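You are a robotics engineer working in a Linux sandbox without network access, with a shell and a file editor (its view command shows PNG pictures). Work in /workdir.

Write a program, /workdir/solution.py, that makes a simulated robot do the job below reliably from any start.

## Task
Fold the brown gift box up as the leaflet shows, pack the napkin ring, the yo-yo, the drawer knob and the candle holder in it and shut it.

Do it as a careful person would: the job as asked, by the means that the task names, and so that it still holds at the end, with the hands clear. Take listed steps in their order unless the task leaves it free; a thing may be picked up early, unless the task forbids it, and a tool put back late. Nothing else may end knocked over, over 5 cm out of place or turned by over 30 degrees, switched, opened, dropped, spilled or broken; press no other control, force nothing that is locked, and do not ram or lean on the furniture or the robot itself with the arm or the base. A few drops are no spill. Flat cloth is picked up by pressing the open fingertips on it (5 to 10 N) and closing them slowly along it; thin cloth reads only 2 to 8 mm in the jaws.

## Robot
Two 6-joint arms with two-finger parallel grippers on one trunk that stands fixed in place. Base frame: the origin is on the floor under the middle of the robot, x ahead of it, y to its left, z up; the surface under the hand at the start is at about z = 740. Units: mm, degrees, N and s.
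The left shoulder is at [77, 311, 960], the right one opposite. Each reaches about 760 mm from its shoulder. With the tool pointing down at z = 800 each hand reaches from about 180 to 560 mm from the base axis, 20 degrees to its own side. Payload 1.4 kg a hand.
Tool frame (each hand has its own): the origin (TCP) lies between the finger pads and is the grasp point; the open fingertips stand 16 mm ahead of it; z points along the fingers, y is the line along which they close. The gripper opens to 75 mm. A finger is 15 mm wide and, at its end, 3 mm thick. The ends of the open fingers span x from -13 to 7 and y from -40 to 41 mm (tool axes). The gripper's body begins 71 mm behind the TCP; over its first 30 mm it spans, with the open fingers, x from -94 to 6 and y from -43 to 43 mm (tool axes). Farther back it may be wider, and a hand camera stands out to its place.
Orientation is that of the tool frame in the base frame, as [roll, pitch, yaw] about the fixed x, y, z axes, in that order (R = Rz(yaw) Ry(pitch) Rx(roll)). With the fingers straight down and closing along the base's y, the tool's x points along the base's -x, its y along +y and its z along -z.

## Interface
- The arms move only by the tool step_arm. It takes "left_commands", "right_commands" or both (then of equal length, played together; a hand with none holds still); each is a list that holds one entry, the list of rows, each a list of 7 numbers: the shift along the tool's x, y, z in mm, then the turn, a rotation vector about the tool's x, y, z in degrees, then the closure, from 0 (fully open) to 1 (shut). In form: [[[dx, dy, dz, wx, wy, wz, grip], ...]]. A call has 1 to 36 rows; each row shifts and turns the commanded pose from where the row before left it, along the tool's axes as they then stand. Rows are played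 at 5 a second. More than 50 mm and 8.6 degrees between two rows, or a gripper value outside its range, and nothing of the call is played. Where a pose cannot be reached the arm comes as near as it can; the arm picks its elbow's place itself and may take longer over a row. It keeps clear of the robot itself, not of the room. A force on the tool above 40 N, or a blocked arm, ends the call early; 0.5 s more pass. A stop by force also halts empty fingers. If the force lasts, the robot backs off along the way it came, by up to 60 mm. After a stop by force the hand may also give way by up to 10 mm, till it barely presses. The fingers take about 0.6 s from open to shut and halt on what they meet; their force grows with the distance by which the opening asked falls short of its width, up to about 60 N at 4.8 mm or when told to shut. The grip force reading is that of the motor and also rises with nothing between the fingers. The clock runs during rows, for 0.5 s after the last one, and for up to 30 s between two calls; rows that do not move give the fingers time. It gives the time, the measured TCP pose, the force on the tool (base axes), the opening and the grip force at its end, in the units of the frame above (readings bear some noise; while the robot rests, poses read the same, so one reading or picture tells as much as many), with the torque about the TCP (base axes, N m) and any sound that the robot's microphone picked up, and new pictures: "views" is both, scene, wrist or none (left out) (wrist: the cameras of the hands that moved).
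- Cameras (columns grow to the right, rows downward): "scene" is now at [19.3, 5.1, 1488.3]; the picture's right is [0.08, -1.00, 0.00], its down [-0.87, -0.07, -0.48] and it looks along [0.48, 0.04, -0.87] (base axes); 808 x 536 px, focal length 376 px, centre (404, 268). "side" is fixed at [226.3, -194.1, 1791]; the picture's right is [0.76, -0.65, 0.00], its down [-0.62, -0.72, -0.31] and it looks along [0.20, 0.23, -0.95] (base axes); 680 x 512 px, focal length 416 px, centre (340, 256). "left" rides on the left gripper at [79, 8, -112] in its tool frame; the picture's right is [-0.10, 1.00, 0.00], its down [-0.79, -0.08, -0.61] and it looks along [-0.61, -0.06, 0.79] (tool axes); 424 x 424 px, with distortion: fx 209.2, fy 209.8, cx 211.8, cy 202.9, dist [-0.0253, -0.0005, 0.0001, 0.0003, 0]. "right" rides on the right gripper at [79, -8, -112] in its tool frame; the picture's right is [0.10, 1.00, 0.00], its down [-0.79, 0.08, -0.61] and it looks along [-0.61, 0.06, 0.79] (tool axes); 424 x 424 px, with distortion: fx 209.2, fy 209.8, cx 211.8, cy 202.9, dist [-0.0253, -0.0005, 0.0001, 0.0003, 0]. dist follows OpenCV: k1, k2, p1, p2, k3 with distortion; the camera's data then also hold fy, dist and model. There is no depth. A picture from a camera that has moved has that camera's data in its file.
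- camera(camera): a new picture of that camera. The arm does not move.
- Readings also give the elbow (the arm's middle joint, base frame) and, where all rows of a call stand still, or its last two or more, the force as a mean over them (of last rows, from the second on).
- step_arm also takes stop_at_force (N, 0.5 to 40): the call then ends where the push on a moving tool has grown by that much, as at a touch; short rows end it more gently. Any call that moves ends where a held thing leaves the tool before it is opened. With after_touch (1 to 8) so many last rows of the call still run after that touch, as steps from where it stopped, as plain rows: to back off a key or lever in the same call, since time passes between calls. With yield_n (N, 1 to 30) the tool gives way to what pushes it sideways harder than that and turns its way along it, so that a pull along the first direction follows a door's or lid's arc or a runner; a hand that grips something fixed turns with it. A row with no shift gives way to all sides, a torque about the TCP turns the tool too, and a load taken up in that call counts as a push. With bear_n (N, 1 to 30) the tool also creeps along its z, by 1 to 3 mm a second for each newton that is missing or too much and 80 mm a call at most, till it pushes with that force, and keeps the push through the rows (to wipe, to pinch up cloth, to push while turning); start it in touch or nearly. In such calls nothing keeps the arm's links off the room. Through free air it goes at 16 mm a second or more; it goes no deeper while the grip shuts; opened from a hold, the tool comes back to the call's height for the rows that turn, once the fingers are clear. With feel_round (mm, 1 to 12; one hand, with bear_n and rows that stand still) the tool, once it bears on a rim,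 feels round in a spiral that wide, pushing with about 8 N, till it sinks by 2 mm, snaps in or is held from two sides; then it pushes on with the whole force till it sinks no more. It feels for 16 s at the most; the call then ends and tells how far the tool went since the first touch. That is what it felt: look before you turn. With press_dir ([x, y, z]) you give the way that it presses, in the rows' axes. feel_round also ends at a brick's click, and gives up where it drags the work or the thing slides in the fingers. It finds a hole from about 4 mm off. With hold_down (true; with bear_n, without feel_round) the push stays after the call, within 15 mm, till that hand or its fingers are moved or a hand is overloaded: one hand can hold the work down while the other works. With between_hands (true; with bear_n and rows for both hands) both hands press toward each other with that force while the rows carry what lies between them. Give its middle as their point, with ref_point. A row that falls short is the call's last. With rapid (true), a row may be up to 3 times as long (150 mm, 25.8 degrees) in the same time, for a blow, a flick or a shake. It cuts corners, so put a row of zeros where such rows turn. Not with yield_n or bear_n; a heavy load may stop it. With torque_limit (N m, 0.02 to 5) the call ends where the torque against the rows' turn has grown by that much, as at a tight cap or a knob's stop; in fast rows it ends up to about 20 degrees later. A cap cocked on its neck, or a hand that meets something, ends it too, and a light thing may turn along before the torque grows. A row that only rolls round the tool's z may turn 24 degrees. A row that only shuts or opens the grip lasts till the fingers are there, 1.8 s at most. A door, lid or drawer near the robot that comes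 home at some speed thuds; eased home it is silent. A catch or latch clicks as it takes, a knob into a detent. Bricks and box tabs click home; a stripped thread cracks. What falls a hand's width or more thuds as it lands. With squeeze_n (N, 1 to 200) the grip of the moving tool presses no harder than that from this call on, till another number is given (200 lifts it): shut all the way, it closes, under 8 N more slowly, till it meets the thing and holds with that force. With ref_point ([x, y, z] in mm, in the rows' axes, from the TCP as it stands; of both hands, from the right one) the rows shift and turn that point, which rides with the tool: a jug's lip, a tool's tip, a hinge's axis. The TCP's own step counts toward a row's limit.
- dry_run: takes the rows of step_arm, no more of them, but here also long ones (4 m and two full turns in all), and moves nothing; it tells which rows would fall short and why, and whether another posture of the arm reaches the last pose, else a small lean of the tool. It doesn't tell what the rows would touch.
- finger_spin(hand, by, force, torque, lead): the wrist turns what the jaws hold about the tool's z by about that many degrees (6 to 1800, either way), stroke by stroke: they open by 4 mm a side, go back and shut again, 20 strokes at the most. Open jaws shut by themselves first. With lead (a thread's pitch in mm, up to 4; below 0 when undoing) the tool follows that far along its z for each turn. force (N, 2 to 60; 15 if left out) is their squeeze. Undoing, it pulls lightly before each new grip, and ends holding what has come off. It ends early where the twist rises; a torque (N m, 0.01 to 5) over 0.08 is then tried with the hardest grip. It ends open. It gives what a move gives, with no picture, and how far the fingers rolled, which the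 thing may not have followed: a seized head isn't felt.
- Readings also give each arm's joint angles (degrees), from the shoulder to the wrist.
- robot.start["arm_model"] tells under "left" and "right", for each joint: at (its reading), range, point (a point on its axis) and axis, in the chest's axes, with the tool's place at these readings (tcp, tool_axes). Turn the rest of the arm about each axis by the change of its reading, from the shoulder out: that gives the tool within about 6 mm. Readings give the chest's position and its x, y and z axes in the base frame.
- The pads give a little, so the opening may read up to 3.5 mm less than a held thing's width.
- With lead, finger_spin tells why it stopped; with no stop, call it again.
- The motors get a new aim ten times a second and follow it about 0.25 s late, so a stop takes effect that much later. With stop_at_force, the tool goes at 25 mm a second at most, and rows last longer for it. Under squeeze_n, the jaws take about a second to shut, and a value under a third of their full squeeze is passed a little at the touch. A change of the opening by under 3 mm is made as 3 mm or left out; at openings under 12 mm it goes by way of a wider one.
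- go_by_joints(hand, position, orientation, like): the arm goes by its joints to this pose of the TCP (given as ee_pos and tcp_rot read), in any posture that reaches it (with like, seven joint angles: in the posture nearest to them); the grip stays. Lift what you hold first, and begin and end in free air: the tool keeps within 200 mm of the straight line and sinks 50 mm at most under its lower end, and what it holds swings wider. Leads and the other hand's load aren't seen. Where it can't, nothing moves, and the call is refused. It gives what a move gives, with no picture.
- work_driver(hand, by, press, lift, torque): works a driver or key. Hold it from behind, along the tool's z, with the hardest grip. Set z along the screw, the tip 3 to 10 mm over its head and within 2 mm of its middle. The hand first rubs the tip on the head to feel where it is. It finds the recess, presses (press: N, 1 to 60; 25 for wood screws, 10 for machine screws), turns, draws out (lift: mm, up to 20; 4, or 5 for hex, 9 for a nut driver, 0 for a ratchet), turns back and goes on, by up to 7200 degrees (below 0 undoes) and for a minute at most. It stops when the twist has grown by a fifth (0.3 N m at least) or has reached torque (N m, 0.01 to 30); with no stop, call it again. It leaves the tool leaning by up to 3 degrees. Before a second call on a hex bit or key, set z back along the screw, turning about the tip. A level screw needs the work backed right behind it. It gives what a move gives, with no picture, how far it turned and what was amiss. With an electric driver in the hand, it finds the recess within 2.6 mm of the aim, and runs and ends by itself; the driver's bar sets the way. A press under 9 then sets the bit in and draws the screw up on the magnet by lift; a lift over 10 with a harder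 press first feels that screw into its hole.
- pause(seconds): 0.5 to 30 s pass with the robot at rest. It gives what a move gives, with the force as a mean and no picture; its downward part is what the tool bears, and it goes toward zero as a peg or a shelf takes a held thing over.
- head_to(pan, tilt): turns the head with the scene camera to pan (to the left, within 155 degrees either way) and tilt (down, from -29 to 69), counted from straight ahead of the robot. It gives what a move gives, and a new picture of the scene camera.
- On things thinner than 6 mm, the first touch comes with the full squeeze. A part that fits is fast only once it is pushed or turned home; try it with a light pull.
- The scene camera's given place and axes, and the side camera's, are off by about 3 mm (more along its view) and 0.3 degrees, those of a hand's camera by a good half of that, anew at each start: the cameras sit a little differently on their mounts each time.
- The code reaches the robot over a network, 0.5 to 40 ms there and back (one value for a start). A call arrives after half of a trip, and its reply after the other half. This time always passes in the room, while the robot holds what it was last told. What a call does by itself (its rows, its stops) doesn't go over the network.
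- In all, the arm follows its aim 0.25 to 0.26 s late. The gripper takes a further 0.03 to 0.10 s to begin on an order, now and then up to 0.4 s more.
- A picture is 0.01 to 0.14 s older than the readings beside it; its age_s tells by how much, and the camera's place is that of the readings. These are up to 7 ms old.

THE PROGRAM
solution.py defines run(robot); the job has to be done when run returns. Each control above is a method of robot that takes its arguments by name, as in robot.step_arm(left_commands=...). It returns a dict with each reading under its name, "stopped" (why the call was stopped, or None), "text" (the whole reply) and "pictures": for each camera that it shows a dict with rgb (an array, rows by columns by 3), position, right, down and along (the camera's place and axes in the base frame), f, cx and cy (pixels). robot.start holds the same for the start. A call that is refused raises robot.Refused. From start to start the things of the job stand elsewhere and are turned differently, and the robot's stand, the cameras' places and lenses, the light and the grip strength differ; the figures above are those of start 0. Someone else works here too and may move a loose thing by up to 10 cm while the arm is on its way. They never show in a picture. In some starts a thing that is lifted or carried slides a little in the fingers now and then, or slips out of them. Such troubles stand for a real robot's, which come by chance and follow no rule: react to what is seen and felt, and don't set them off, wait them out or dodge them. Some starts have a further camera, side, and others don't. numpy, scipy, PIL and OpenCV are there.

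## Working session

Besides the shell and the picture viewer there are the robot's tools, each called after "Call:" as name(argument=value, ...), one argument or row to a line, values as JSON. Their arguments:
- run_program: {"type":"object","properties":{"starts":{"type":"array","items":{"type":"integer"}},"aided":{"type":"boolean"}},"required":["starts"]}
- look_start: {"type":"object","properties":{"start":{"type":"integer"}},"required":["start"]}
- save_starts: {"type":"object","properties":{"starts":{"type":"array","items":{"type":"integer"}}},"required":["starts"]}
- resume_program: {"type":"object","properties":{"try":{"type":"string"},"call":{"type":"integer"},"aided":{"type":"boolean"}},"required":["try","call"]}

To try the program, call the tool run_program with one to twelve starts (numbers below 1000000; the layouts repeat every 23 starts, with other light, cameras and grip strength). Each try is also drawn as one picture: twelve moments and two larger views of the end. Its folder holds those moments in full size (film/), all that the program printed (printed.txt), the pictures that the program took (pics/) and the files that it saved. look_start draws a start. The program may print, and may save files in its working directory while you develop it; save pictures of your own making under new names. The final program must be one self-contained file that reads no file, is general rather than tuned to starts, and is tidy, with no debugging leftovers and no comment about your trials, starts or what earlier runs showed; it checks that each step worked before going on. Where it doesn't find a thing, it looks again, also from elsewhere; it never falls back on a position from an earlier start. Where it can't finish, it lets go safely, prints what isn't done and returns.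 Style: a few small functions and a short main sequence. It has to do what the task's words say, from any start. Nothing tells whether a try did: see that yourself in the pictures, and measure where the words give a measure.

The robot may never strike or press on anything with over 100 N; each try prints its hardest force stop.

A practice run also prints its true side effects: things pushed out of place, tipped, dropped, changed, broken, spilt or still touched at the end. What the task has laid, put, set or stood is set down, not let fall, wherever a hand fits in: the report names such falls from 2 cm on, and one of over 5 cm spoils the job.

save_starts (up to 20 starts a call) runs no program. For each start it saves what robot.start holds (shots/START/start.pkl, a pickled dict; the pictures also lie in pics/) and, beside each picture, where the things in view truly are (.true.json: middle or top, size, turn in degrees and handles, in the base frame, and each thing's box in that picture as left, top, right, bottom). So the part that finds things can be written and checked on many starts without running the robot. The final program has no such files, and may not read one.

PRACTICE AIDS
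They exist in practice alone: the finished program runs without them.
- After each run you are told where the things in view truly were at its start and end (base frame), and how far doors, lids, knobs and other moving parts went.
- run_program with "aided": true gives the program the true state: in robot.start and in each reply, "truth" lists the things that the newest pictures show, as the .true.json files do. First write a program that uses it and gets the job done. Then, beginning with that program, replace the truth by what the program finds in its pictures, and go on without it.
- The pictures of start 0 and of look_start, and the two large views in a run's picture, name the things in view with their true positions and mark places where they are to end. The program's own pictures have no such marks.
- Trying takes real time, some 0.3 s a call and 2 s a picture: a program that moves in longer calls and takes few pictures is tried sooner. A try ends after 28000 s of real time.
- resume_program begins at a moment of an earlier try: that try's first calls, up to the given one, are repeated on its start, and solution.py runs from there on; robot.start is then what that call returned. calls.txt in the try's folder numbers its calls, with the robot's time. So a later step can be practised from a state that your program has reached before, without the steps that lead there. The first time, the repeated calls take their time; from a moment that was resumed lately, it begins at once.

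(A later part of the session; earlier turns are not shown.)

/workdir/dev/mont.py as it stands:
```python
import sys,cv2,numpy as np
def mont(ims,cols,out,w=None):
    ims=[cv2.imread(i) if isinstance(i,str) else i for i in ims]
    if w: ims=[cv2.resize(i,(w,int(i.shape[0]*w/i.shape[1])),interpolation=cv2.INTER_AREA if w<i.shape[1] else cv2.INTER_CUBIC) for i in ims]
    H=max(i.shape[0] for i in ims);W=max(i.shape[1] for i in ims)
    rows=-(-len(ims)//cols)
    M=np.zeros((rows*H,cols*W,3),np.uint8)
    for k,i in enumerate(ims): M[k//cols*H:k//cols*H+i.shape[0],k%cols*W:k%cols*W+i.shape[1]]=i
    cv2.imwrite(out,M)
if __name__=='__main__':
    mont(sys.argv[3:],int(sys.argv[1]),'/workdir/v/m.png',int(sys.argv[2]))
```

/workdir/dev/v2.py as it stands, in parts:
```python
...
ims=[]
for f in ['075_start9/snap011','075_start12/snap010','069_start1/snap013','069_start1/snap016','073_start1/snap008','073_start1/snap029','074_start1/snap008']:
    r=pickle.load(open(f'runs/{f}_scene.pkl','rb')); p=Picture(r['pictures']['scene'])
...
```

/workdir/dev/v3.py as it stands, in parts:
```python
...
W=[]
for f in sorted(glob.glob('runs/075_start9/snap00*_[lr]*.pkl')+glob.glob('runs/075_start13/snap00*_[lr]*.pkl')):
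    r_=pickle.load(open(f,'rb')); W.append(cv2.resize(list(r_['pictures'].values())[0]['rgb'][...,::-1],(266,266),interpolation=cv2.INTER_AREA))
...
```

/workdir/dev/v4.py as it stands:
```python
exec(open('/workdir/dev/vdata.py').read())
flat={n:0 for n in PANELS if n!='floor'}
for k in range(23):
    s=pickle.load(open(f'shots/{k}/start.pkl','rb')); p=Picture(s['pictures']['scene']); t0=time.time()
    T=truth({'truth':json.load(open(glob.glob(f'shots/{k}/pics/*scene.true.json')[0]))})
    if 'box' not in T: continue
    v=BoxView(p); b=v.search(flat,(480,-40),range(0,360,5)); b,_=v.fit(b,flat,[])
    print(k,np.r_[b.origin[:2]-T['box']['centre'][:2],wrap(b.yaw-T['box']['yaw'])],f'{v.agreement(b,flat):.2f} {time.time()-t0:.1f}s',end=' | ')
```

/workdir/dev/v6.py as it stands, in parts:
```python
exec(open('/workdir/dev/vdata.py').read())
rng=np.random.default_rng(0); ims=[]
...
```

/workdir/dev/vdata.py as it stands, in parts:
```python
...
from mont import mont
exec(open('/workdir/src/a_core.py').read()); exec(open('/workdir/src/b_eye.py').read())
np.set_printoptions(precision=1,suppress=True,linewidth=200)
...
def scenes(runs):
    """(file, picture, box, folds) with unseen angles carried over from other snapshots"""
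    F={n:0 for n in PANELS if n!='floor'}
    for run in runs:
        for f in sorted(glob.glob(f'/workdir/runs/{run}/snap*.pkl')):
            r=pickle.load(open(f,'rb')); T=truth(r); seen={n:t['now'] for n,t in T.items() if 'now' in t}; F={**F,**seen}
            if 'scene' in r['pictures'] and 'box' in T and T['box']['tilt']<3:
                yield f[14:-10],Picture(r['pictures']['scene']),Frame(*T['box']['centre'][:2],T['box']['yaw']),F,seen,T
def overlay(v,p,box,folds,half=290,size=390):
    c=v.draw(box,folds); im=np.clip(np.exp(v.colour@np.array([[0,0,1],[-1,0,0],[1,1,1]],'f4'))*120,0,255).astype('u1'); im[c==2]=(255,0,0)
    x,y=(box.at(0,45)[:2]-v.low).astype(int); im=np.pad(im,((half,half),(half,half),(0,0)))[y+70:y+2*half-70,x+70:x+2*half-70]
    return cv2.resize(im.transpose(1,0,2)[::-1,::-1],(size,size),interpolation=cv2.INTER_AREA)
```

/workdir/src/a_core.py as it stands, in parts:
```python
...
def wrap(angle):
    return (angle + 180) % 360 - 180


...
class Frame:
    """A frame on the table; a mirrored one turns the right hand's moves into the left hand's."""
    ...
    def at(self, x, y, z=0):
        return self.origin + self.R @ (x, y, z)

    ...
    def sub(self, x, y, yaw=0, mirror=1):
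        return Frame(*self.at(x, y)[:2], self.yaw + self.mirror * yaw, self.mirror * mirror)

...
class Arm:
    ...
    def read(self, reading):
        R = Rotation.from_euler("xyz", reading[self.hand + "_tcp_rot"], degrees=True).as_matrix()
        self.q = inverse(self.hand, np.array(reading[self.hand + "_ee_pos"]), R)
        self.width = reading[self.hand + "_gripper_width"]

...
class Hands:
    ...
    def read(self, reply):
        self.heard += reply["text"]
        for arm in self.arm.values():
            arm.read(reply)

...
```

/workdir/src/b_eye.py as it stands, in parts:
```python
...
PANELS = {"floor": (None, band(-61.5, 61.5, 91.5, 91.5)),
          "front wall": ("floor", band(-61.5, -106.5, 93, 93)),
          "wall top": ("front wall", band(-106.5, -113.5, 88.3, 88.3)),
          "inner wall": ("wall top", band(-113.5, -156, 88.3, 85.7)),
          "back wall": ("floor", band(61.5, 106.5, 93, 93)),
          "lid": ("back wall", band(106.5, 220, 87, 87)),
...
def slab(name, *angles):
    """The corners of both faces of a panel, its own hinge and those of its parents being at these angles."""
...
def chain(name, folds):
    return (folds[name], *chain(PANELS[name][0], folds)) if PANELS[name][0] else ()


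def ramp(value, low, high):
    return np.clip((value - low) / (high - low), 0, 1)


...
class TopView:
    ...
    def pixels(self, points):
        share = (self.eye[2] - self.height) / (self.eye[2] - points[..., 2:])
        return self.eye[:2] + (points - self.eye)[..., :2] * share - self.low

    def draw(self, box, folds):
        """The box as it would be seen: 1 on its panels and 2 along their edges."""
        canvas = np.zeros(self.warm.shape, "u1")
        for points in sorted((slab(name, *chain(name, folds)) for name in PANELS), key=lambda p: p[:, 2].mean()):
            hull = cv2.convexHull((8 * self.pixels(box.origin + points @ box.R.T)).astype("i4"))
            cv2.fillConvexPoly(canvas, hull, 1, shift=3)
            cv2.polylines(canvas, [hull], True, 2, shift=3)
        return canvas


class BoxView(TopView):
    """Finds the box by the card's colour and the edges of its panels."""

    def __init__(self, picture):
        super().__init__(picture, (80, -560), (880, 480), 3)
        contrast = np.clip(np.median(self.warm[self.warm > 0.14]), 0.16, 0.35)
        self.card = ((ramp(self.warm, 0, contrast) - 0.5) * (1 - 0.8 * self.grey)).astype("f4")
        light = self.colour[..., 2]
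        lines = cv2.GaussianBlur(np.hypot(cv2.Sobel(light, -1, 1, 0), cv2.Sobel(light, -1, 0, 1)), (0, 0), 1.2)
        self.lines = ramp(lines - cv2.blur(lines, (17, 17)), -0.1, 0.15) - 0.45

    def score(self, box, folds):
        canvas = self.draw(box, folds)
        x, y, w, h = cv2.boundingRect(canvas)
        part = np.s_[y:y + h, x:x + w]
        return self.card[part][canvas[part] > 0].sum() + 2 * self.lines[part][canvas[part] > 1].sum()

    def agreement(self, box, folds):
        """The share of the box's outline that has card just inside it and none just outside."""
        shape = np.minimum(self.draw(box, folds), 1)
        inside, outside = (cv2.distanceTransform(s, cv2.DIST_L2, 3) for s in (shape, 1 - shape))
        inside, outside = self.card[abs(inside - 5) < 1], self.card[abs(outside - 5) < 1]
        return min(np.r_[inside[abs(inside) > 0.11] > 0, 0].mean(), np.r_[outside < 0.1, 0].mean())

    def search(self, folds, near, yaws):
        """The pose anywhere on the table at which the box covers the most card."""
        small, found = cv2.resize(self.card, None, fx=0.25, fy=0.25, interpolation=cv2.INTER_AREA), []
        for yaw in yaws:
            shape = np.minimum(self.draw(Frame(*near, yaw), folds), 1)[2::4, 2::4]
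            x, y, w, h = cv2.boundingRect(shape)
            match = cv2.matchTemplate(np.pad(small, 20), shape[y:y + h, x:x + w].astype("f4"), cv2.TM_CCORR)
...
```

View /workdir/v/m.png

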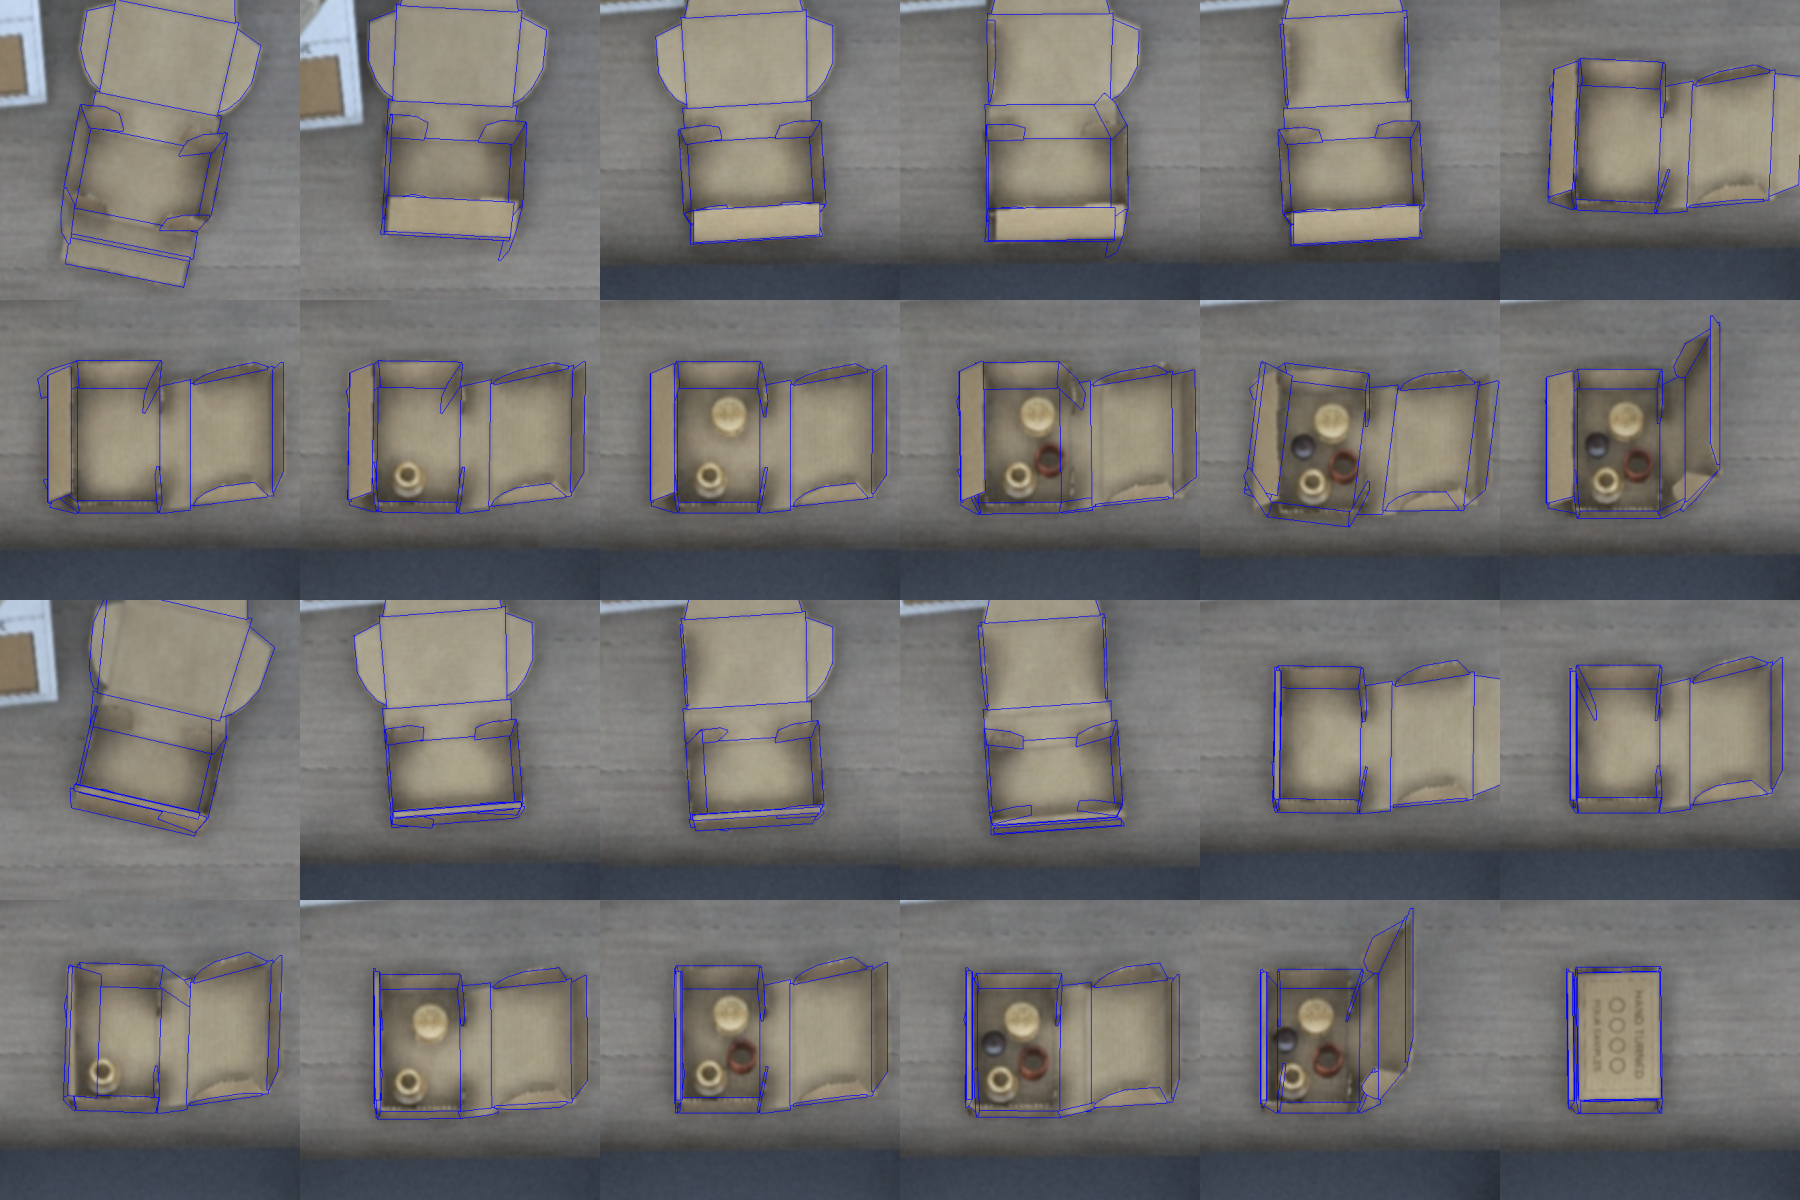

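```bash
cd /workdir && cat > dev/v7.py <<'E'
exec(open('/workdir/dev/vdata.py').read())
ims=[]
for f,p,box,F,seen,T in scenes(['069_start1','072_start1','073_start1','074_start1','075_start9','075_start12']):
    if f not in sys.argv[1:]: continue
    v=BoxView(p); x,y=(box.at(0,45)[:2]-v.low).astype(int); h=200
    cut=lambda im: np.ascontiguousarray(np.pad(im,((h,h),(h,h),(0,0)))[y:y+2*h,x:x+2*h].transpose(1,0,2)[::-1,::-1])
    g=lambda m: np.dstack([np.clip(m*255,0,255).astype('u1')]*3)
    ims+=[cut(np.clip(np.exp(v.colour@np.array([[0,0,1],[-1,0,0],[1,1,1]],'f4'))*120,0,255).astype('u1')),cut(g(v.warm*2+.3)),cut(g(v.card+.5)),cut(g(v.lines+.45))]
mont(ims,4,'v/m.png')
E
python3 dev/v7.py 069_start1/snap014 073_start1/snap000 073_start1/snap029; ls runs/075_start9 runs/075_start12 | tr '\n' ' '
```

```text
runs/075_start12: calls.txt film film.png log.txt mark_creased.pkl mark_parked.pkl mark_placed.pkl mark_sides.pkl pics printed.txt snap000_scene.pkl snap001_right.pkl snap002_left.pkl snap003_right.pkl snap004_scene.pkl snap005_scene.pkl snap006_scene.pkl snap007_scene.pkl snap008_scene.pkl snap009_scene.pkl snap010_scene.pkl solution.py  runs/075_start9: calls.txt film film.png log.txt mark_creased.pkl mark_parked.pkl mark_placed.pkl mark_sides.pkl pics printed.txt snap000_scene.pkl snap001_right.pkl snap002_left.pkl snap003_left.pkl snap004_right.pkl snap005_scene.pkl snap006_scene.pkl snap007_scene.pkl snap008_scene.pkl snap009_scene.pkl snap010_scene.pkl snap011_scene.pkl solution.py 
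```

View /workdir/v/m.png

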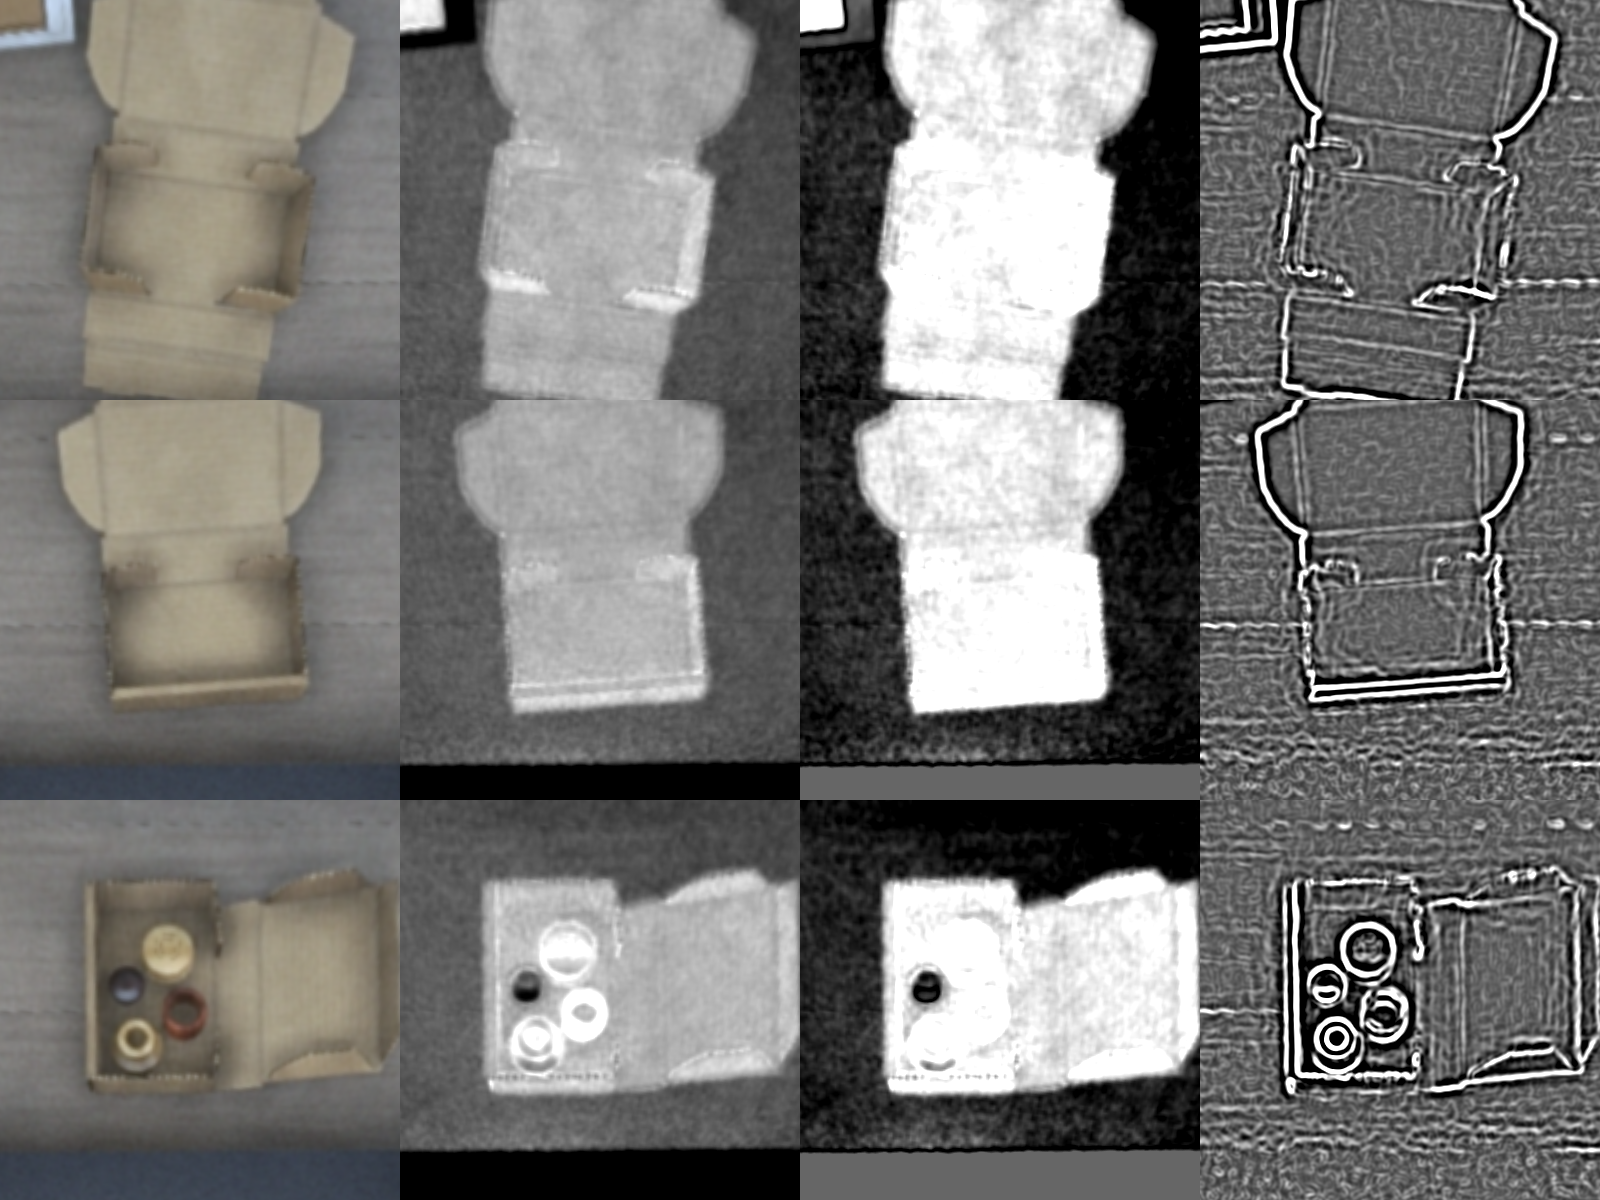

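```bash
cd /workdir && python3 - <<'E'
s=open('src/b_eye.py').read()
s=s[:s.index('    def draw(self, box, folds):')]
s+='''    def draw(self, box, folds):
        """How warm the box would look: 1 on level panels and more on steep ones."""
        canvas = np.zeros(self.warm.shape, "u1")
        for points in sorted((slab(name, *chain(name, folds)) for name in PANELS), key=lambda p: p[:, 2].mean()):
            hull = cv2.convexHull((16 * self.pixels(box.origin + points @ box.R.T)).astype("i4"))
            cv2.fillConvexPoly(canvas, hull, 100 + 17 * np.hypot(*(points[1] - points[0])[:2]), cv2.LINE_AA, 4)
        return canvas


class BoxView(TopView):
    """Finds the box by the card's colour."""

    def __init__(self, picture):
        super().__init__(picture, (80, -560), (880, 480), 3)
        self.card = np.clip(self.warm / np.clip(np.median(self.warm[self.warm > 0.14]), 0.16, 0.35), 0, 1.6)
        self.weight = (1 - 0.6 * self.grey).astype("f4")

    def agreement(self, box, folds):
        """The share of the box's outline that has card just inside it and none just outside."""
        shape = (self.draw(box, folds) > 50).astype("u1")
        inside, outside = (cv2.distanceTransform(s, cv2.DIST_L2, 3) for s in (shape, 1 - shape))
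        inside, outside = self.card[(abs(inside - 5) < 1) & (self.grey < 0.5)], self.card[abs(outside - 5) < 1]
        return min(np.r_[inside > 0.5, 0].mean(), np.r_[outside < 0.6, 0].mean())

    def search(self, folds, near, yaws):
        """The pose anywhere on the table at which the box covers the most card."""
        card, found = ((np.minimum(self.card, 1) - 0.5) * self.weight ** 2).astype("f4"), []
        small = np.pad(cv2.resize(card, None, fx=0.25, fy=0.25, interpolation=cv2.INTER_AREA), 20)
        for yaw in yaws:
            shape = (self.draw(Frame(*near, yaw), folds)[2::4, 2::4] > 50).astype("u1")
            x, y, w, h = cv2.boundingRect(shape)
            _, best, _, corner = cv2.minMaxLoc(cv2.matchTemplate(small, shape[y:y + h, x:x + w].astype("f4"), cv2.TM_CCORR))
            found.append((best, *(near + 4 * (np.array(corner) - (x + 20, y + 20))), yaw))
        return Frame(*max(found)[1:])

    def fit(self, box, folds, doubt):
        """The pose and the hinges' angles that explain the picture best; doubt tells how far each may be off."""
        x, y = (box.at(0, 50)[:2] - self.low).astype(int)
        part = np.s_[max(y - 260, 0):y + 260, max(x - 260, 0):x + 260]
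        start, spread = np.array([0.0, 0, 0, *(folds[name] for name in doubt)]), np.array([50, 50, 20, *doubt.values()])

        def state(p):
            return box.sub(*p[:3]), {**folds, **dict(zip(doubt, p[3:]))}

        def misfit(p, blur):
            error = (self.draw(*state(p))[part] / np.float32(100) - self.card[part]) * self.weight[part]
            error = cv2.resize(error, None, fx=0.5, fy=0.5, interpolation=cv2.INTER_AREA)
            return np.r_[cv2.GaussianBlur(error, (0, 0), blur / 2).ravel() * GAIN, (p - start) / spread]

        p = start.copy()
        for blur in (10, 10, 6, 6, 4, 3, 2, 2):
            for k in np.flatnonzero(spread[3:] > 20) + 3 if blur in (6,) else ():
                p[k] = min(range(0, 121, 10), key=lambda a: (misfit(np.r_[p[:k], a, p[k + 1:]], 3) ** 2).sum())
            steps = np.diag(np.r_[0.5, 0.5, 0.2, np.ones(len(doubt))] * blur)
            slopes = np.array([misfit(p + d, blur) - misfit(p - d, blur) for d in steps]) / 2
            p = p - steps @ np.linalg.solve(slopes @ slopes.T, slopes @ misfit(p, blur))
        return state(p)
GAIN=0.5
'''
open('src/b_eye.py','w').write(s)
s=open('dev/vdata.py').read()
s=s[:s.index('def overlay')]+'''def overlay(v,p,box,folds,half=290,size=390):
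    im=np.clip(np.exp(v.colour@np.array([[0,0,1],[-1,0,0],[1,1,1]],'f4'))*120,0,255).astype('u1')
    for n in PANELS: cv2.polylines(im,[cv2.convexHull((8*v.pixels(box.origin+slab(n,*chain(n,folds))@box.R.T)).astype('i4'))],True,(255,0,0),1,shift=3)
    x,y=(box.at(0,45)[:2]-v.low).astype(int); im=np.pad(im,((half,half),(half,half),(0,0)))[y+70:y+2*half-70,x+70:x+2*half-70]
    return cv2.resize(im.transpose(1,0,2)[::-1,::-1],(size,size),interpolation=cv2.INTER_AREA)
ab = lambda n: ''.join(w[0] for w in n.split()).upper() if n != 'lid' else 'LID'
'''
s=s.replace("seen={n:t['now'] for n,t in T.items() if 'now' in t}; F={**F,**seen}","seen={n:t['now'] for n,t in T.items() if 'now' in t}; F={**F,**{n:a for n,a in seen.items() if 'scene' in r['pictures'] or a<110}}")
open('dev/vdata.py','w').write(s)
E
sed -i 's/b,_=v.fit(b,flat,\[\])/b,_=v.fit(b,flat,{})/' dev/v4.py; python3 dev/v4.py; echo
cat > dev/v6.py <<'E'
exec(open('/workdir/dev/vdata.py').read())
rng=np.random.default_rng(0); ims=[]
for f,p,box,F,seen,T in scenes(sys.argv[1:]):
    t0=time.time(); v=BoxView(p)
    exp={n:(a+rng.normal()*5 if a>4 else a) for n,a in F.items()}
    b,folds=v.fit(box.sub(*rng.normal(size=3)*(8,8,3)),exp,{n:(8 if n in seen else 30) for n in F if F[n]>4})
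    print(f,np.r_[b.origin[:2]-box.origin[:2],wrap(b.yaw-box.yaw)],f'{v.agreement(b,folds):.2f} {time.time()-t0:.1f}s',' '.join(f'{ab(n)}={F[n]:.0f}{folds[n]-F[n]:+.0f}{"" if n in seen else "?"}' for n in F if abs(folds[n]-F[n])>5))
    ims.append(overlay(v,p,b,folds,size=300))
mont(ims[-24:],6,'v/m.png')
E
python3 dev/v6.py 067_start1 069_start1 072_start1 073_start1 074_start1
```

```text
0 [-2.8  2.4  0.3] 0.99 0.3s | 1 [-1.   1.5  0.5] 0.97 0.3s | 2 [0.5 4.9 0.4] 1.00 0.3s | 3 [-3.7 -0.9 -0.1] 0.93 0.2s | 4 [0.1 2.1 0.5] 0.98 0.2s | 5 [-6.5  1.9  0.4] 0.95 0.3s | 6 [-7.7 -0.8  0.2] 0.90 0.3s | 7 [-9.7 -3.5  0.5] 0.90 0.2s | 8 [-1.1  2.7  0.5] 0.95 0.2s | 9 [-0.3  0.2 -0.4] 0.98 0.3s | 10 [ 4.3  0.9 -0.3] 1.00 0.3s | 11 [-10.1  -0.1   0.7] 0.94 0.2s | 12 [ 4.   2.5 -0.2] 0.98 0.2s | 13 [ 0.1 -1.  -0.4] 0.99 0.2s | 14 [-0.8 -1.5  0.2] 0.94 0.2s | 15 [ 0.8 -1.5  0.2] 0.96 0.3s | 16 [-3.  -1.9 -0.5] 0.95 0.2s | 17 [ 1.  -5.5 -0.6] 0.91 0.2s | 18 [-1.1  5.2 -0.1] 0.94 0.2s | 19 [-5.  -1.8 -0.3] 0.92 0.2s | 20 [ 0.5 -1.  -0.5] 0.91 0.2s | 21 [-3.3  0.3 -0.2] 0.93 0.2s | 22 [1.9 1.6 0. ] 0.88 0.2s | 
067_start1/snap000 [-1.8  2.2 -0.1] 1.00 0.2s 
067_start1/snap001 [-2.5  2.8 -0.1] 1.00 0.2s 
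067_start1/snap003 [-2.8  3.5  0.5] 0.97 0.2s LS=40-42?
067_start1/snap005 [-2.6  2.5  0.3] 0.97 0.2s LS=35-31? RS=11-8
067_start1/snap007 [-2.5  2.5  0.4] 0.98 0.2s LS=35+48? RS=11-9
067_start1/snap009 [-2.9  3.   0.3] 0.97 0.2s LS=77+8?
067_start1/snap012 [-2.3  3.4  0.9] 0.90 0.3s LS=75+15? LBE=87-15?
069_start1/snap001 [-2.6  3.6  0.2] 0.99 0.3s LS=80+5? RS=11-10
069_start1/snap003 [-2.9  3.4  0.4] 1.00 0.2s 
069_start1/snap008 [-2.7  2.3  0.3] 1.00 0.3s LS=69+6? LFE=85+6?
069_start1/snap013 [-1.6  3.8  0.1] 0.94 0.4s LS=77+10? LBE=83-8? LFE=85+6?
069_start1/snap014 [ 1.3  3.3 -0.1] 0.90 0.4s LS=77+9? RBE=86+11
069_start1/snap015 [2.  2.9 0.8] 0.83 0.4s BW=19-6 LS=77+6? RBE=86+8
069_start1/snap016 [9.1 1.5 0.6] 0.87 0.5s FW=22-10 BW=18-7 LS=77+9? LBE=83+11? LFE=84-7 RBE=86+12 RFE=86-7
069_start1/snap022 [14.7  2.5 -0. ] 0.77 0.4s FW=43-17 WT=39+11 BW=17-10 LBE=83-87? RBE=86+21
069_start1/snap023 [4.5 3.  0.1] 0.97 0.4s FW=43-8 WT=39+8 BW=16-6 LFE=85+6? RBE=86+12
069_start1/snap027 [5.9 1.8 0.5] 0.98 0.5s FW=43-10 IW=62+17 BW=16-6 LS=81+5 LBE=83+6? LW=19+72?
069_start1/snap031 [5.8 1.7 0.2] 0.99 0.5s FW=43-11 WT=38+6 IW=62+10 BW=16-6 LS=81+5 LBE=83+13? LW=103-18? RBE=86+11 RFE=87-12
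069_start1/snap032 [3.8 0.1 1.2] 0.96 0.6s BW=16-8 LS=81+9? LBE=83+6 LFE=85-14? RS=84-15? RFE=87-20? RW=103-12
069_start1/snap036 [5.3 1.3 1.2] 0.98 0.6s IW=62+13 BW=16-9 F=66+10 LS=79+13? LBE=83+14 LFE=85-10? RS=84-16? RBE=86+10 RFE=87-6? RW=103-12
069_start1/snap040 [5.2 2.1 1.2] 0.98 0.6s WT=38+8 BW=16-9 F=66+9 LS=79+12? LBE=83+6 LFE=85-11? RS=84-16? RFE=87+36? RW=103-21
069_start1/snap044 [5.9 1.1 1.3] 0.91 0.6s IW=62+13 BW=16-10 F=66+11 LS=79+17? LFE=85-13? RS=84-17? RFE=87+34? RW=103-23
069_start1/snap048 [ 4.7  3.3 -0.1] 0.92 0.6s IW=62+8 BW=16-8 F=66+11 LS=79+14? RS=84-15? RFE=87-12? RW=103-35
069_start1/snap052 [6.  1.5 1. ] 0.93 0.5s WT=38+11 IW=62+6 BW=16-9 F=66+12 LS=79+16? LBE=83+5 LFE=85-13? RS=84-17? RBE=86+17 RFE=87-9? RW=103-23
069_start1/snap060 [ 5.7 -1.7 -0.5] 0.89 0.6s FW=42-8 WT=39+7 IW=66+18 BW=39-15 LID=38+20 F=43+48 LS=84+14? LBE=86+13 LFE=85-10? LW=102+7 RS=84-16? RBE=86-5 RFE=88+34?
072_start1/snap006 [3.5 2.9 0.7] 0.93 0.5s WT=85-9 F=43-45? LS=89+8? LBE=83-86? LFE=90-5 LW=102-101? RBE=87+8 RFE=90-8
073_start1/snap000 [2.7 0.8 0.2] 0.96 0.6s WT=85+8 F=43-44? LBE=83-81? LFE=90-7? RBE=87+8
073_start1/snap004 [13.3  1.3 -0.1] 0.98 0.5s FW=89-32 WT=85-5 IW=94-13 BW=16-9 LBE=83+19? LFE=90-7? LW=23+66? RS=90+5 RBE=86+15
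073_start1/snap008 [8.6 1.8 0.4] 0.99 0.6s FW=89-11 WT=85+10 IW=94+10 BW=16-7 LBE=83-79? LW=96-6? RBE=86+7
073_start1/snap009 [ 4.2 -0.6  1.7] 0.97 0.6s WT=85+8 BW=16-9 LS=89+9? LFE=90-9? RS=90-21? RFE=90-10? RW=103-8
073_start1/snap013 [ 4.9 -0.   1.1] 0.98 0.6s WT=85+6 BW=16-9 F=66+12 LS=89+10? LBE=83+8 LFE=90-8? RS=90-22? RBE=86+7 RFE=90-8? RW=103-16
073_start1/snap017 [ 5.1 -0.5  1.3] 0.98 0.6s BW=16-10 F=66+14 LS=89+11? LFE=90-8? RS=90-22? RBE=86+8 RFE=90+26? RW=103-14
073_start1/snap021 [ 6.1 -0.7  0.9] 0.97 0.6s FW=89-5 WT=85+9 IW=94+11 BW=16-10 F=66+14 LS=89+13? LBE=83+7 LFE=90-10? RS=90-24? RBE=86+7 RFE=90+27? RW=103-12
073_start1/snap025 [5.5 0.5 1.1] 0.97 0.7s BW=16-10 F=66+12 LS=89+12? RS=90-23? RFE=90-7? RW=103-17
073_start1/snap029 [ 5.5 -1.2  1.3] 0.97 0.7s IW=94+15 BW=16-10 F=66+15 LS=89+13? LBE=83+10 RS=90-23? RBE=86-5 RFE=90+27? RW=103-17
073_start1/snap037 [  2.4 -13.1  -2.8] 0.70 0.7s FW=89-18 IW=95-70? BW=39+9 F=16-8 LS=89+14? LBE=86+12 LW=95+11 RS=90-19? RBE=87-5 RFE=90-17? RW=103+5
074_start1/snap008 [5.8 1.  0. ] 0.95 0.8s WT=91-9 LID=96-7 F=84+10 LS=90+15? RS=90-24? RFE=90+7 RW=102+14?
```

```bash
cd /workdir && cat > dev/v7.py <<'E'
exec(open('/workdir/dev/vdata.py').read())
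ims=[]
for f,p,box,F,seen,T in scenes(['069_start1','072_start1','073_start1','074_start1','075_start9','075_start12']):
    if f not in sys.argv[1:]: continue
    v=BoxView(p); x,y=(box.at(0,45)[:2]-v.low).astype(int); h=230
    print(T['box'],{ab(n):a for n,a in F.items()})
    b=Frame(*(box.origin[:2]+(-2.5,2.8)),box.yaw+.2)
    cut=lambda im: np.ascontiguousarray(np.pad(im,((h,h),(h,h),(0,0)))[y:y+2*h,x:x+2*h].transpose(1,0,2)[::-1,::-1])
    g=lambda m: np.dstack([np.clip(m*255,0,255).astype('u1')]*3)
    ims+=[overlay(v,p,b,F,300,460),cut(g(v.card/1.6)),cut(g((v.card-v.draw(b,F)/100)/2+.5))]
mont(ims,3,'v/m.png')
E
python3 dev/v7.py 073_start1/snap000 073_start1/snap029
```

```text
{'name': 'brown gift box', 'centre': [312.0, -57.0, 741.0], 'size': [183.0, 123.0, 3.0], 'yaw': -86.0, 'tilt': 0, 'foot_top_z': [740.0, 743.0]} {'FW': 89.4, 'WT': 85.3, 'IW': 93.8, 'BW': 17.2, 'LID': -0.1, 'F': 42.9, 'LS': 88.9, 'LBE': 82.7, 'LFE': 89.6, 'LW': 1.0, 'RS': 89.7, 'RBE': 86.6, 'RFE': 89.6, 'RW': 1.1}
{'name': 'brown gift box', 'centre': [342.0, -11.0, 741.0], 'size': [183.0, 123.0, 3.0], 'yaw': -180.0, 'tilt': 0, 'foot_top_z': [740.0, 743.0]} {'FW': 89.4, 'WT': 85.1, 'IW': 93.9, 'BW': 16.4, 'LID': -0.0, 'F': 66.0, 'LS': 89.2, 'LBE': 82.6, 'LFE': 89.6, 'LW': 95.6, 'RS': 89.5, 'RBE': 86.2, 'RFE': 89.6, 'RW': 103.3}
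```

View /workdir/v/m.png

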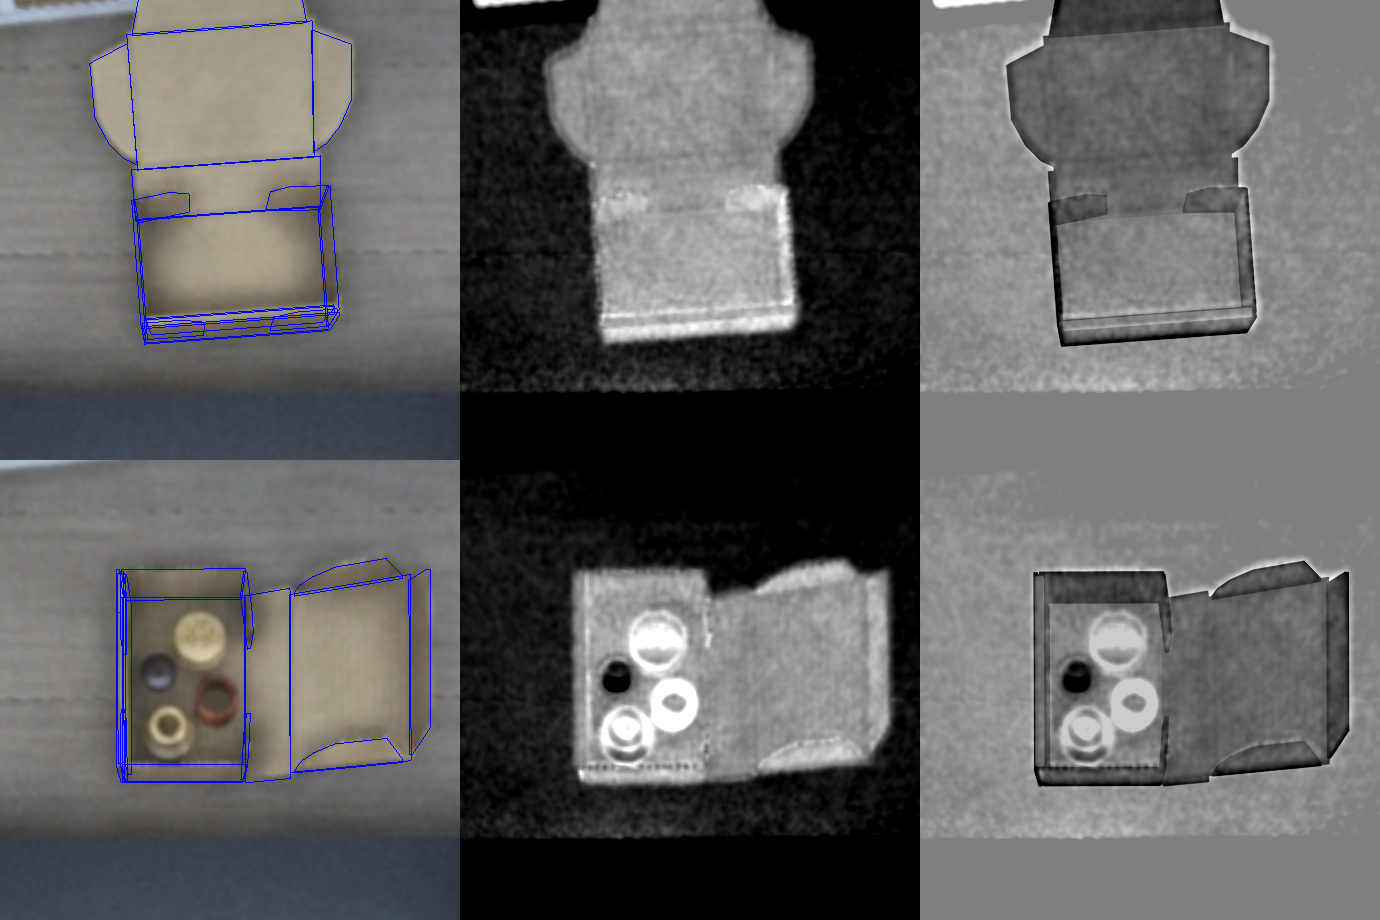

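```bash
cd /workdir && python3 - <<'E'
s=open('src/b_eye.py').read()
s=s.replace("100 + 17 * np.hypot(*(points[1] - points[0])[:2])","100 + 25 * ramp(np.hypot(*(points[1] - points[0])[:2]), 1.2, 2.7)")
s=s.replace('''        self.card = np.clip(self.warm / np.clip(np.median(self.warm[self.warm > 0.14]), 0.16, 0.35), 0, 1.6)
''','''        card = ramp(self.warm / np.clip(np.median(self.warm[self.warm > 0.14]), 0.16, 0.35), 0.3, 0.7).astype("f4")
        core = cv2.erode(card, np.ones((7, 7))) * (self.warm < 0.45) + 1e-4
        level = cv2.blur(self.warm * core, (71, 71)) / cv2.blur(core, (71, 71))
        self.card = card * (1 + 0.25 * ramp(self.warm - level, 0.005, 0.045))
''')
open('src/b_eye.py','w').write(s)
E
python3 dev/v4.py; echo; python3 dev/v6.py 067_start1 069_start1 072_start1 073_start1 074_start1 075_start9 075_start12; python3 dev/v7.py 069_start1/snap014 073_start1/snap029 075_start9/snap011
```

```text
0 [-2.8  2.3  0.3] 0.99 0.3s | 1 [-1.1  1.4  0.5] 0.97 0.3s | 2 [0.5 4.8 0.4] 1.00 0.3s | 3 [-4.  -0.5  0. ] 0.93 0.3s | 4 [0.1 2.2 0.5] 0.98 0.3s | 5 [-6.8  1.7  0.3] 0.96 0.3s | 6 [-7.6 -0.9  0.2] 0.90 0.3s | 7 [-9.7 -2.7  0.6] 0.91 0.3s | 8 [-1.   2.5  0.4] 0.95 0.3s | 9 [-0.3  0.4 -0.4] 0.98 0.2s | 10 [ 4.4  0.8 -0.3] 1.00 0.3s | 11 [-10.2  -0.    0.7] 0.94 0.2s | 12 [ 3.8  2.3 -0.1] 0.98 0.3s | 13 [-0.4 -1.  -0.3] 0.99 0.3s | 14 [-0.7 -1.1  0.2] 0.94 0.2s | 15 [ 0.9 -1.4  0.3] 0.96 0.3s | 16 [-2.7 -2.4 -0.5] 0.95 0.3s | 17 [ 1.1 -5.4 -0.6] 0.91 0.2s | 18 [-0.9  4.9 -0.1] 0.94 0.3s | 19 [-5.  -1.6 -0.2] 0.92 0.2s | 20 [ 0.7 -1.3 -0.5] 0.91 0.3s | 21 [-3.3  0.6 -0.2] 0.93 0.3s | 22 [1.9 1.6 0. ] 0.88 0.3s | 
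067_start1/snap000 [-1.7  2.1 -0.1] 1.00 0.2s 
067_start1/snap001 [-2.4  2.7 -0.1] 1.00 0.2s 
067_start1/snap003 [-2.8  3.7  0.5] 0.97 0.2s LS=40-25?
067_start1/snap005 [-2.7  3.   0.2] 0.97 0.2s LS=35-19?
067_start1/snap007 [-2.6  1.9  0.3] 0.99 0.2s LS=35+43?
067_start1/snap009 [-2.7  2.4  0.3] 1.00 0.2s 
067_start1/snap012 [-2.3  2.6  1. ] 0.94 0.3s LS=75+7? LBE=87-11?
069_start1/snap001 [-2.7  2.9  0.2] 0.99 0.3s 
069_start1/snap003 [-2.7  3.1  0.4] 1.00 0.2s 
069_start1/snap008 [-2.6  2.5  0.2] 1.00 0.3s 
069_start1/snap013 [-1.7  3.1  0.2] 1.00 0.4s 
069_start1/snap014 [-1.8  3.3  0.1] 0.99 0.4s 
069_start1/snap015 [-1.   3.4  0.9] 0.99 0.4s LBE=83-6?
069_start1/snap016 [-0.7  2.9  0.9] 0.99 0.4s 
069_start1/snap022 [-0.8  3.2  0.5] 0.99 0.5s WT=39+6
069_start1/snap023 [-2.4  2.5  0.5] 0.98 0.5s LBE=83-7?
069_start1/snap027 [-1.8  1.2  1. ] 1.00 0.5s IW=62+9 LBE=83-5? LW=19+74? RBE=86-6
069_start1/snap031 [-0.4  1.1  0.7] 1.00 0.5s LW=103-11? RBE=86+5 RFE=87-12
069_start1/snap032 [0.  2.  0.2] 1.00 0.6s LFE=85-11? RS=84-7? RFE=87-10?
069_start1/snap036 [0.9 2.4 0.5] 1.00 0.6s WT=38-8 IW=62+6 LBE=83+5 LFE=85-10? RS=84-9? RBE=86+7 RFE=87-7?
069_start1/snap040 [0.9 3.8 0.4] 1.00 0.6s LFE=85-10? RS=84-12? RFE=87-5? RW=103-6
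069_start1/snap044 [0.9 3.  0.6] 1.00 0.6s WT=38-5 LFE=85-10? RS=84-12? RFE=87-9? RW=103-10
069_start1/snap048 [1.  3.7 0.5] 1.00 0.6s RS=84-12? RFE=87-8? RW=103-8
069_start1/snap052 [1.1 3.  0.5] 1.00 0.6s LFE=85-11? RS=84-12? RBE=86+7 RW=103-9
069_start1/snap060 [ 1.7 -1.5 -0.2] 0.98 0.6s FW=42-7 IW=66+8 LID=38+7 F=43+13 LBE=86+10 LFE=85-20? LW=102+6 RS=84-13? RBE=86-5 RFE=88+28?
072_start1/snap006 [1.  3.3 0.8] 1.00 0.6s F=43-40? LW=102-86? RFE=90-5
073_start1/snap000 [0.4 1.7 0.5] 0.99 0.6s WT=85+5 F=43+11? RBE=87+5
073_start1/snap004 [0.4 1.8 0.1] 1.00 0.6s FW=89-17 LFE=90-5? LW=23+66?
073_start1/snap008 [1.6 2.1 0.7] 1.00 0.5s WT=85+5 IW=94+7
073_start1/snap009 [0.4 2.1 0.5] 1.00 0.6s RS=90-9? RBE=86-6
073_start1/snap013 [-0.1  2.   0.8] 1.00 0.6s LFE=90-6? RS=90-8? RFE=90-6? RW=103-7
073_start1/snap017 [-0.   2.2  0.7] 1.00 0.6s LFE=90+8? RS=90-17? RBE=86+6
073_start1/snap021 [-0.2  2.   0.5] 1.00 0.6s WT=85+9 RS=90-12? RFE=90-5?
073_start1/snap025 [-0.1  2.8  0.6] 1.00 0.6s LFE=90+8? RS=90-14? RW=103-7
073_start1/snap029 [-0.   2.   0.6] 1.00 0.6s RS=90-12? RBE=86-8 RW=103-7
073_start1/snap037 [-0.4 -8.3 -0.7] 0.92 0.7s FW=89-14 IW=95+8? BW=39+9 F=16-12 LBE=86+10 LFE=90-17? LW=95+11 RS=90-16? RFE=90-9? RW=103+7
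074_start1/snap008 [1.8 1.1 0.3] 1.00 0.7s WT=91-5 F=84+10 LS=90+5? RS=90-18? RBE=89-6 RFE=90+7 RW=102+7?
075_start9/snap000 [-1.2  2.2 -0.3] 1.00 0.4s LID=96-98? F=84-74? LBE=89-36? LW=94-80? RW=102-95?
075_start9/snap005 [-1.   1.9 -0.6] 1.00 0.2s 
075_start9/snap006 [-0.6  2.2 -0.8] 1.00 0.2s 
075_start9/snap007 [-0.5  2.2 -0.8] 1.00 0.2s 
075_start9/snap008 [-0.5  3.2 -0.8] 1.00 0.2s 
075_start9/snap009 [-0.8  2.1 -0.6] 0.99 0.2s RS=12-6
075_start9/snap010 [-2.  -9.3  2.4] 0.74 0.2s RS=12-38
075_start9/snap011 [-1.9 -9.9  2.3] 0.74 0.2s RS=77+19
075_start12/snap000 [ 4.4  0.8 -0.1] 0.99 0.2s 
075_start12/snap004 [ 4.4  0.9 -0.1] 0.99 0.2s 
075_start12/snap005 [ 3.4  1.7 -0.2] 1.00 0.2s 
075_start12/snap006 [ 2.8  1.4 -0.2] 1.00 0.2s 
075_start12/snap007 [ 2.9  1.7 -0.6] 1.00 0.2s 
075_start12/snap008 [ 2.7  1.5 -0.4] 0.99 0.2s 
075_start12/snap009 [  1.8 -12.8   3.3] 0.72 0.2s RS=11-39
075_start12/snap010 [  2.6 -11.8   2.7] 0.72 0.2s RS=81+20
{'name': 'brown gift box', 'centre': [371.0, -84.0, 741.0], 'size': [183.0, 123.0, 3.0], 'yaw': -98.0, 'tilt': 0, 'foot_top_z': [740.0, 743.0]} {'FW': 0.1, 'WT': -0.0, 'IW': -0.0, 'BW': 19.0, 'LID': 0.2, 'F': 0, 'LS': 77.1, 'LBE': 82.9, 'LFE': 85.2, 'LW': 1.2, 'RS': 71.3, 'RBE': 85.8, 'RFE': 87.5, 'RW': 1.2}
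{'name': 'brown gift box', 'centre': [342.0, -11.0, 741.0], 'size': [183.0, 123.0, 3.0], 'yaw': -180.0, 'tilt': 0, 'foot_top_z': [740.0, 743.0]} {'FW': 89.4, 'WT': 85.1, 'IW': 93.9, 'BW': 16.4, 'LID': -0.0, 'F': 66.0, 'LS': 89.2, 'LBE': 82.6, 'LFE': 89.6, 'LW': 95.6, 'RS': 89.5, 'RBE': 86.2, 'RFE': 89.6, 'RW': 103.3}
{'name': 'brown gift box', 'centre': [374.0, -97.0, 741.0], 'size': [183.0, 123.0, 3.0], 'yaw': -95.0, 'tilt': 0, 'foot_top_z': [740.0, 743.0]} {'FW': 0.1, 'WT': -0.0, 'IW': -0.0, 'BW': 0.0, 'LID': -0.0, 'F': 0.0, 'LS': 0.0, 'LBE': 0.0, 'LFE': 0.3, 'LW': 0.0, 'RS': 76.7, 'RBE': -0.9, 'RFE': -0.9, 'RW': 1.3}
```

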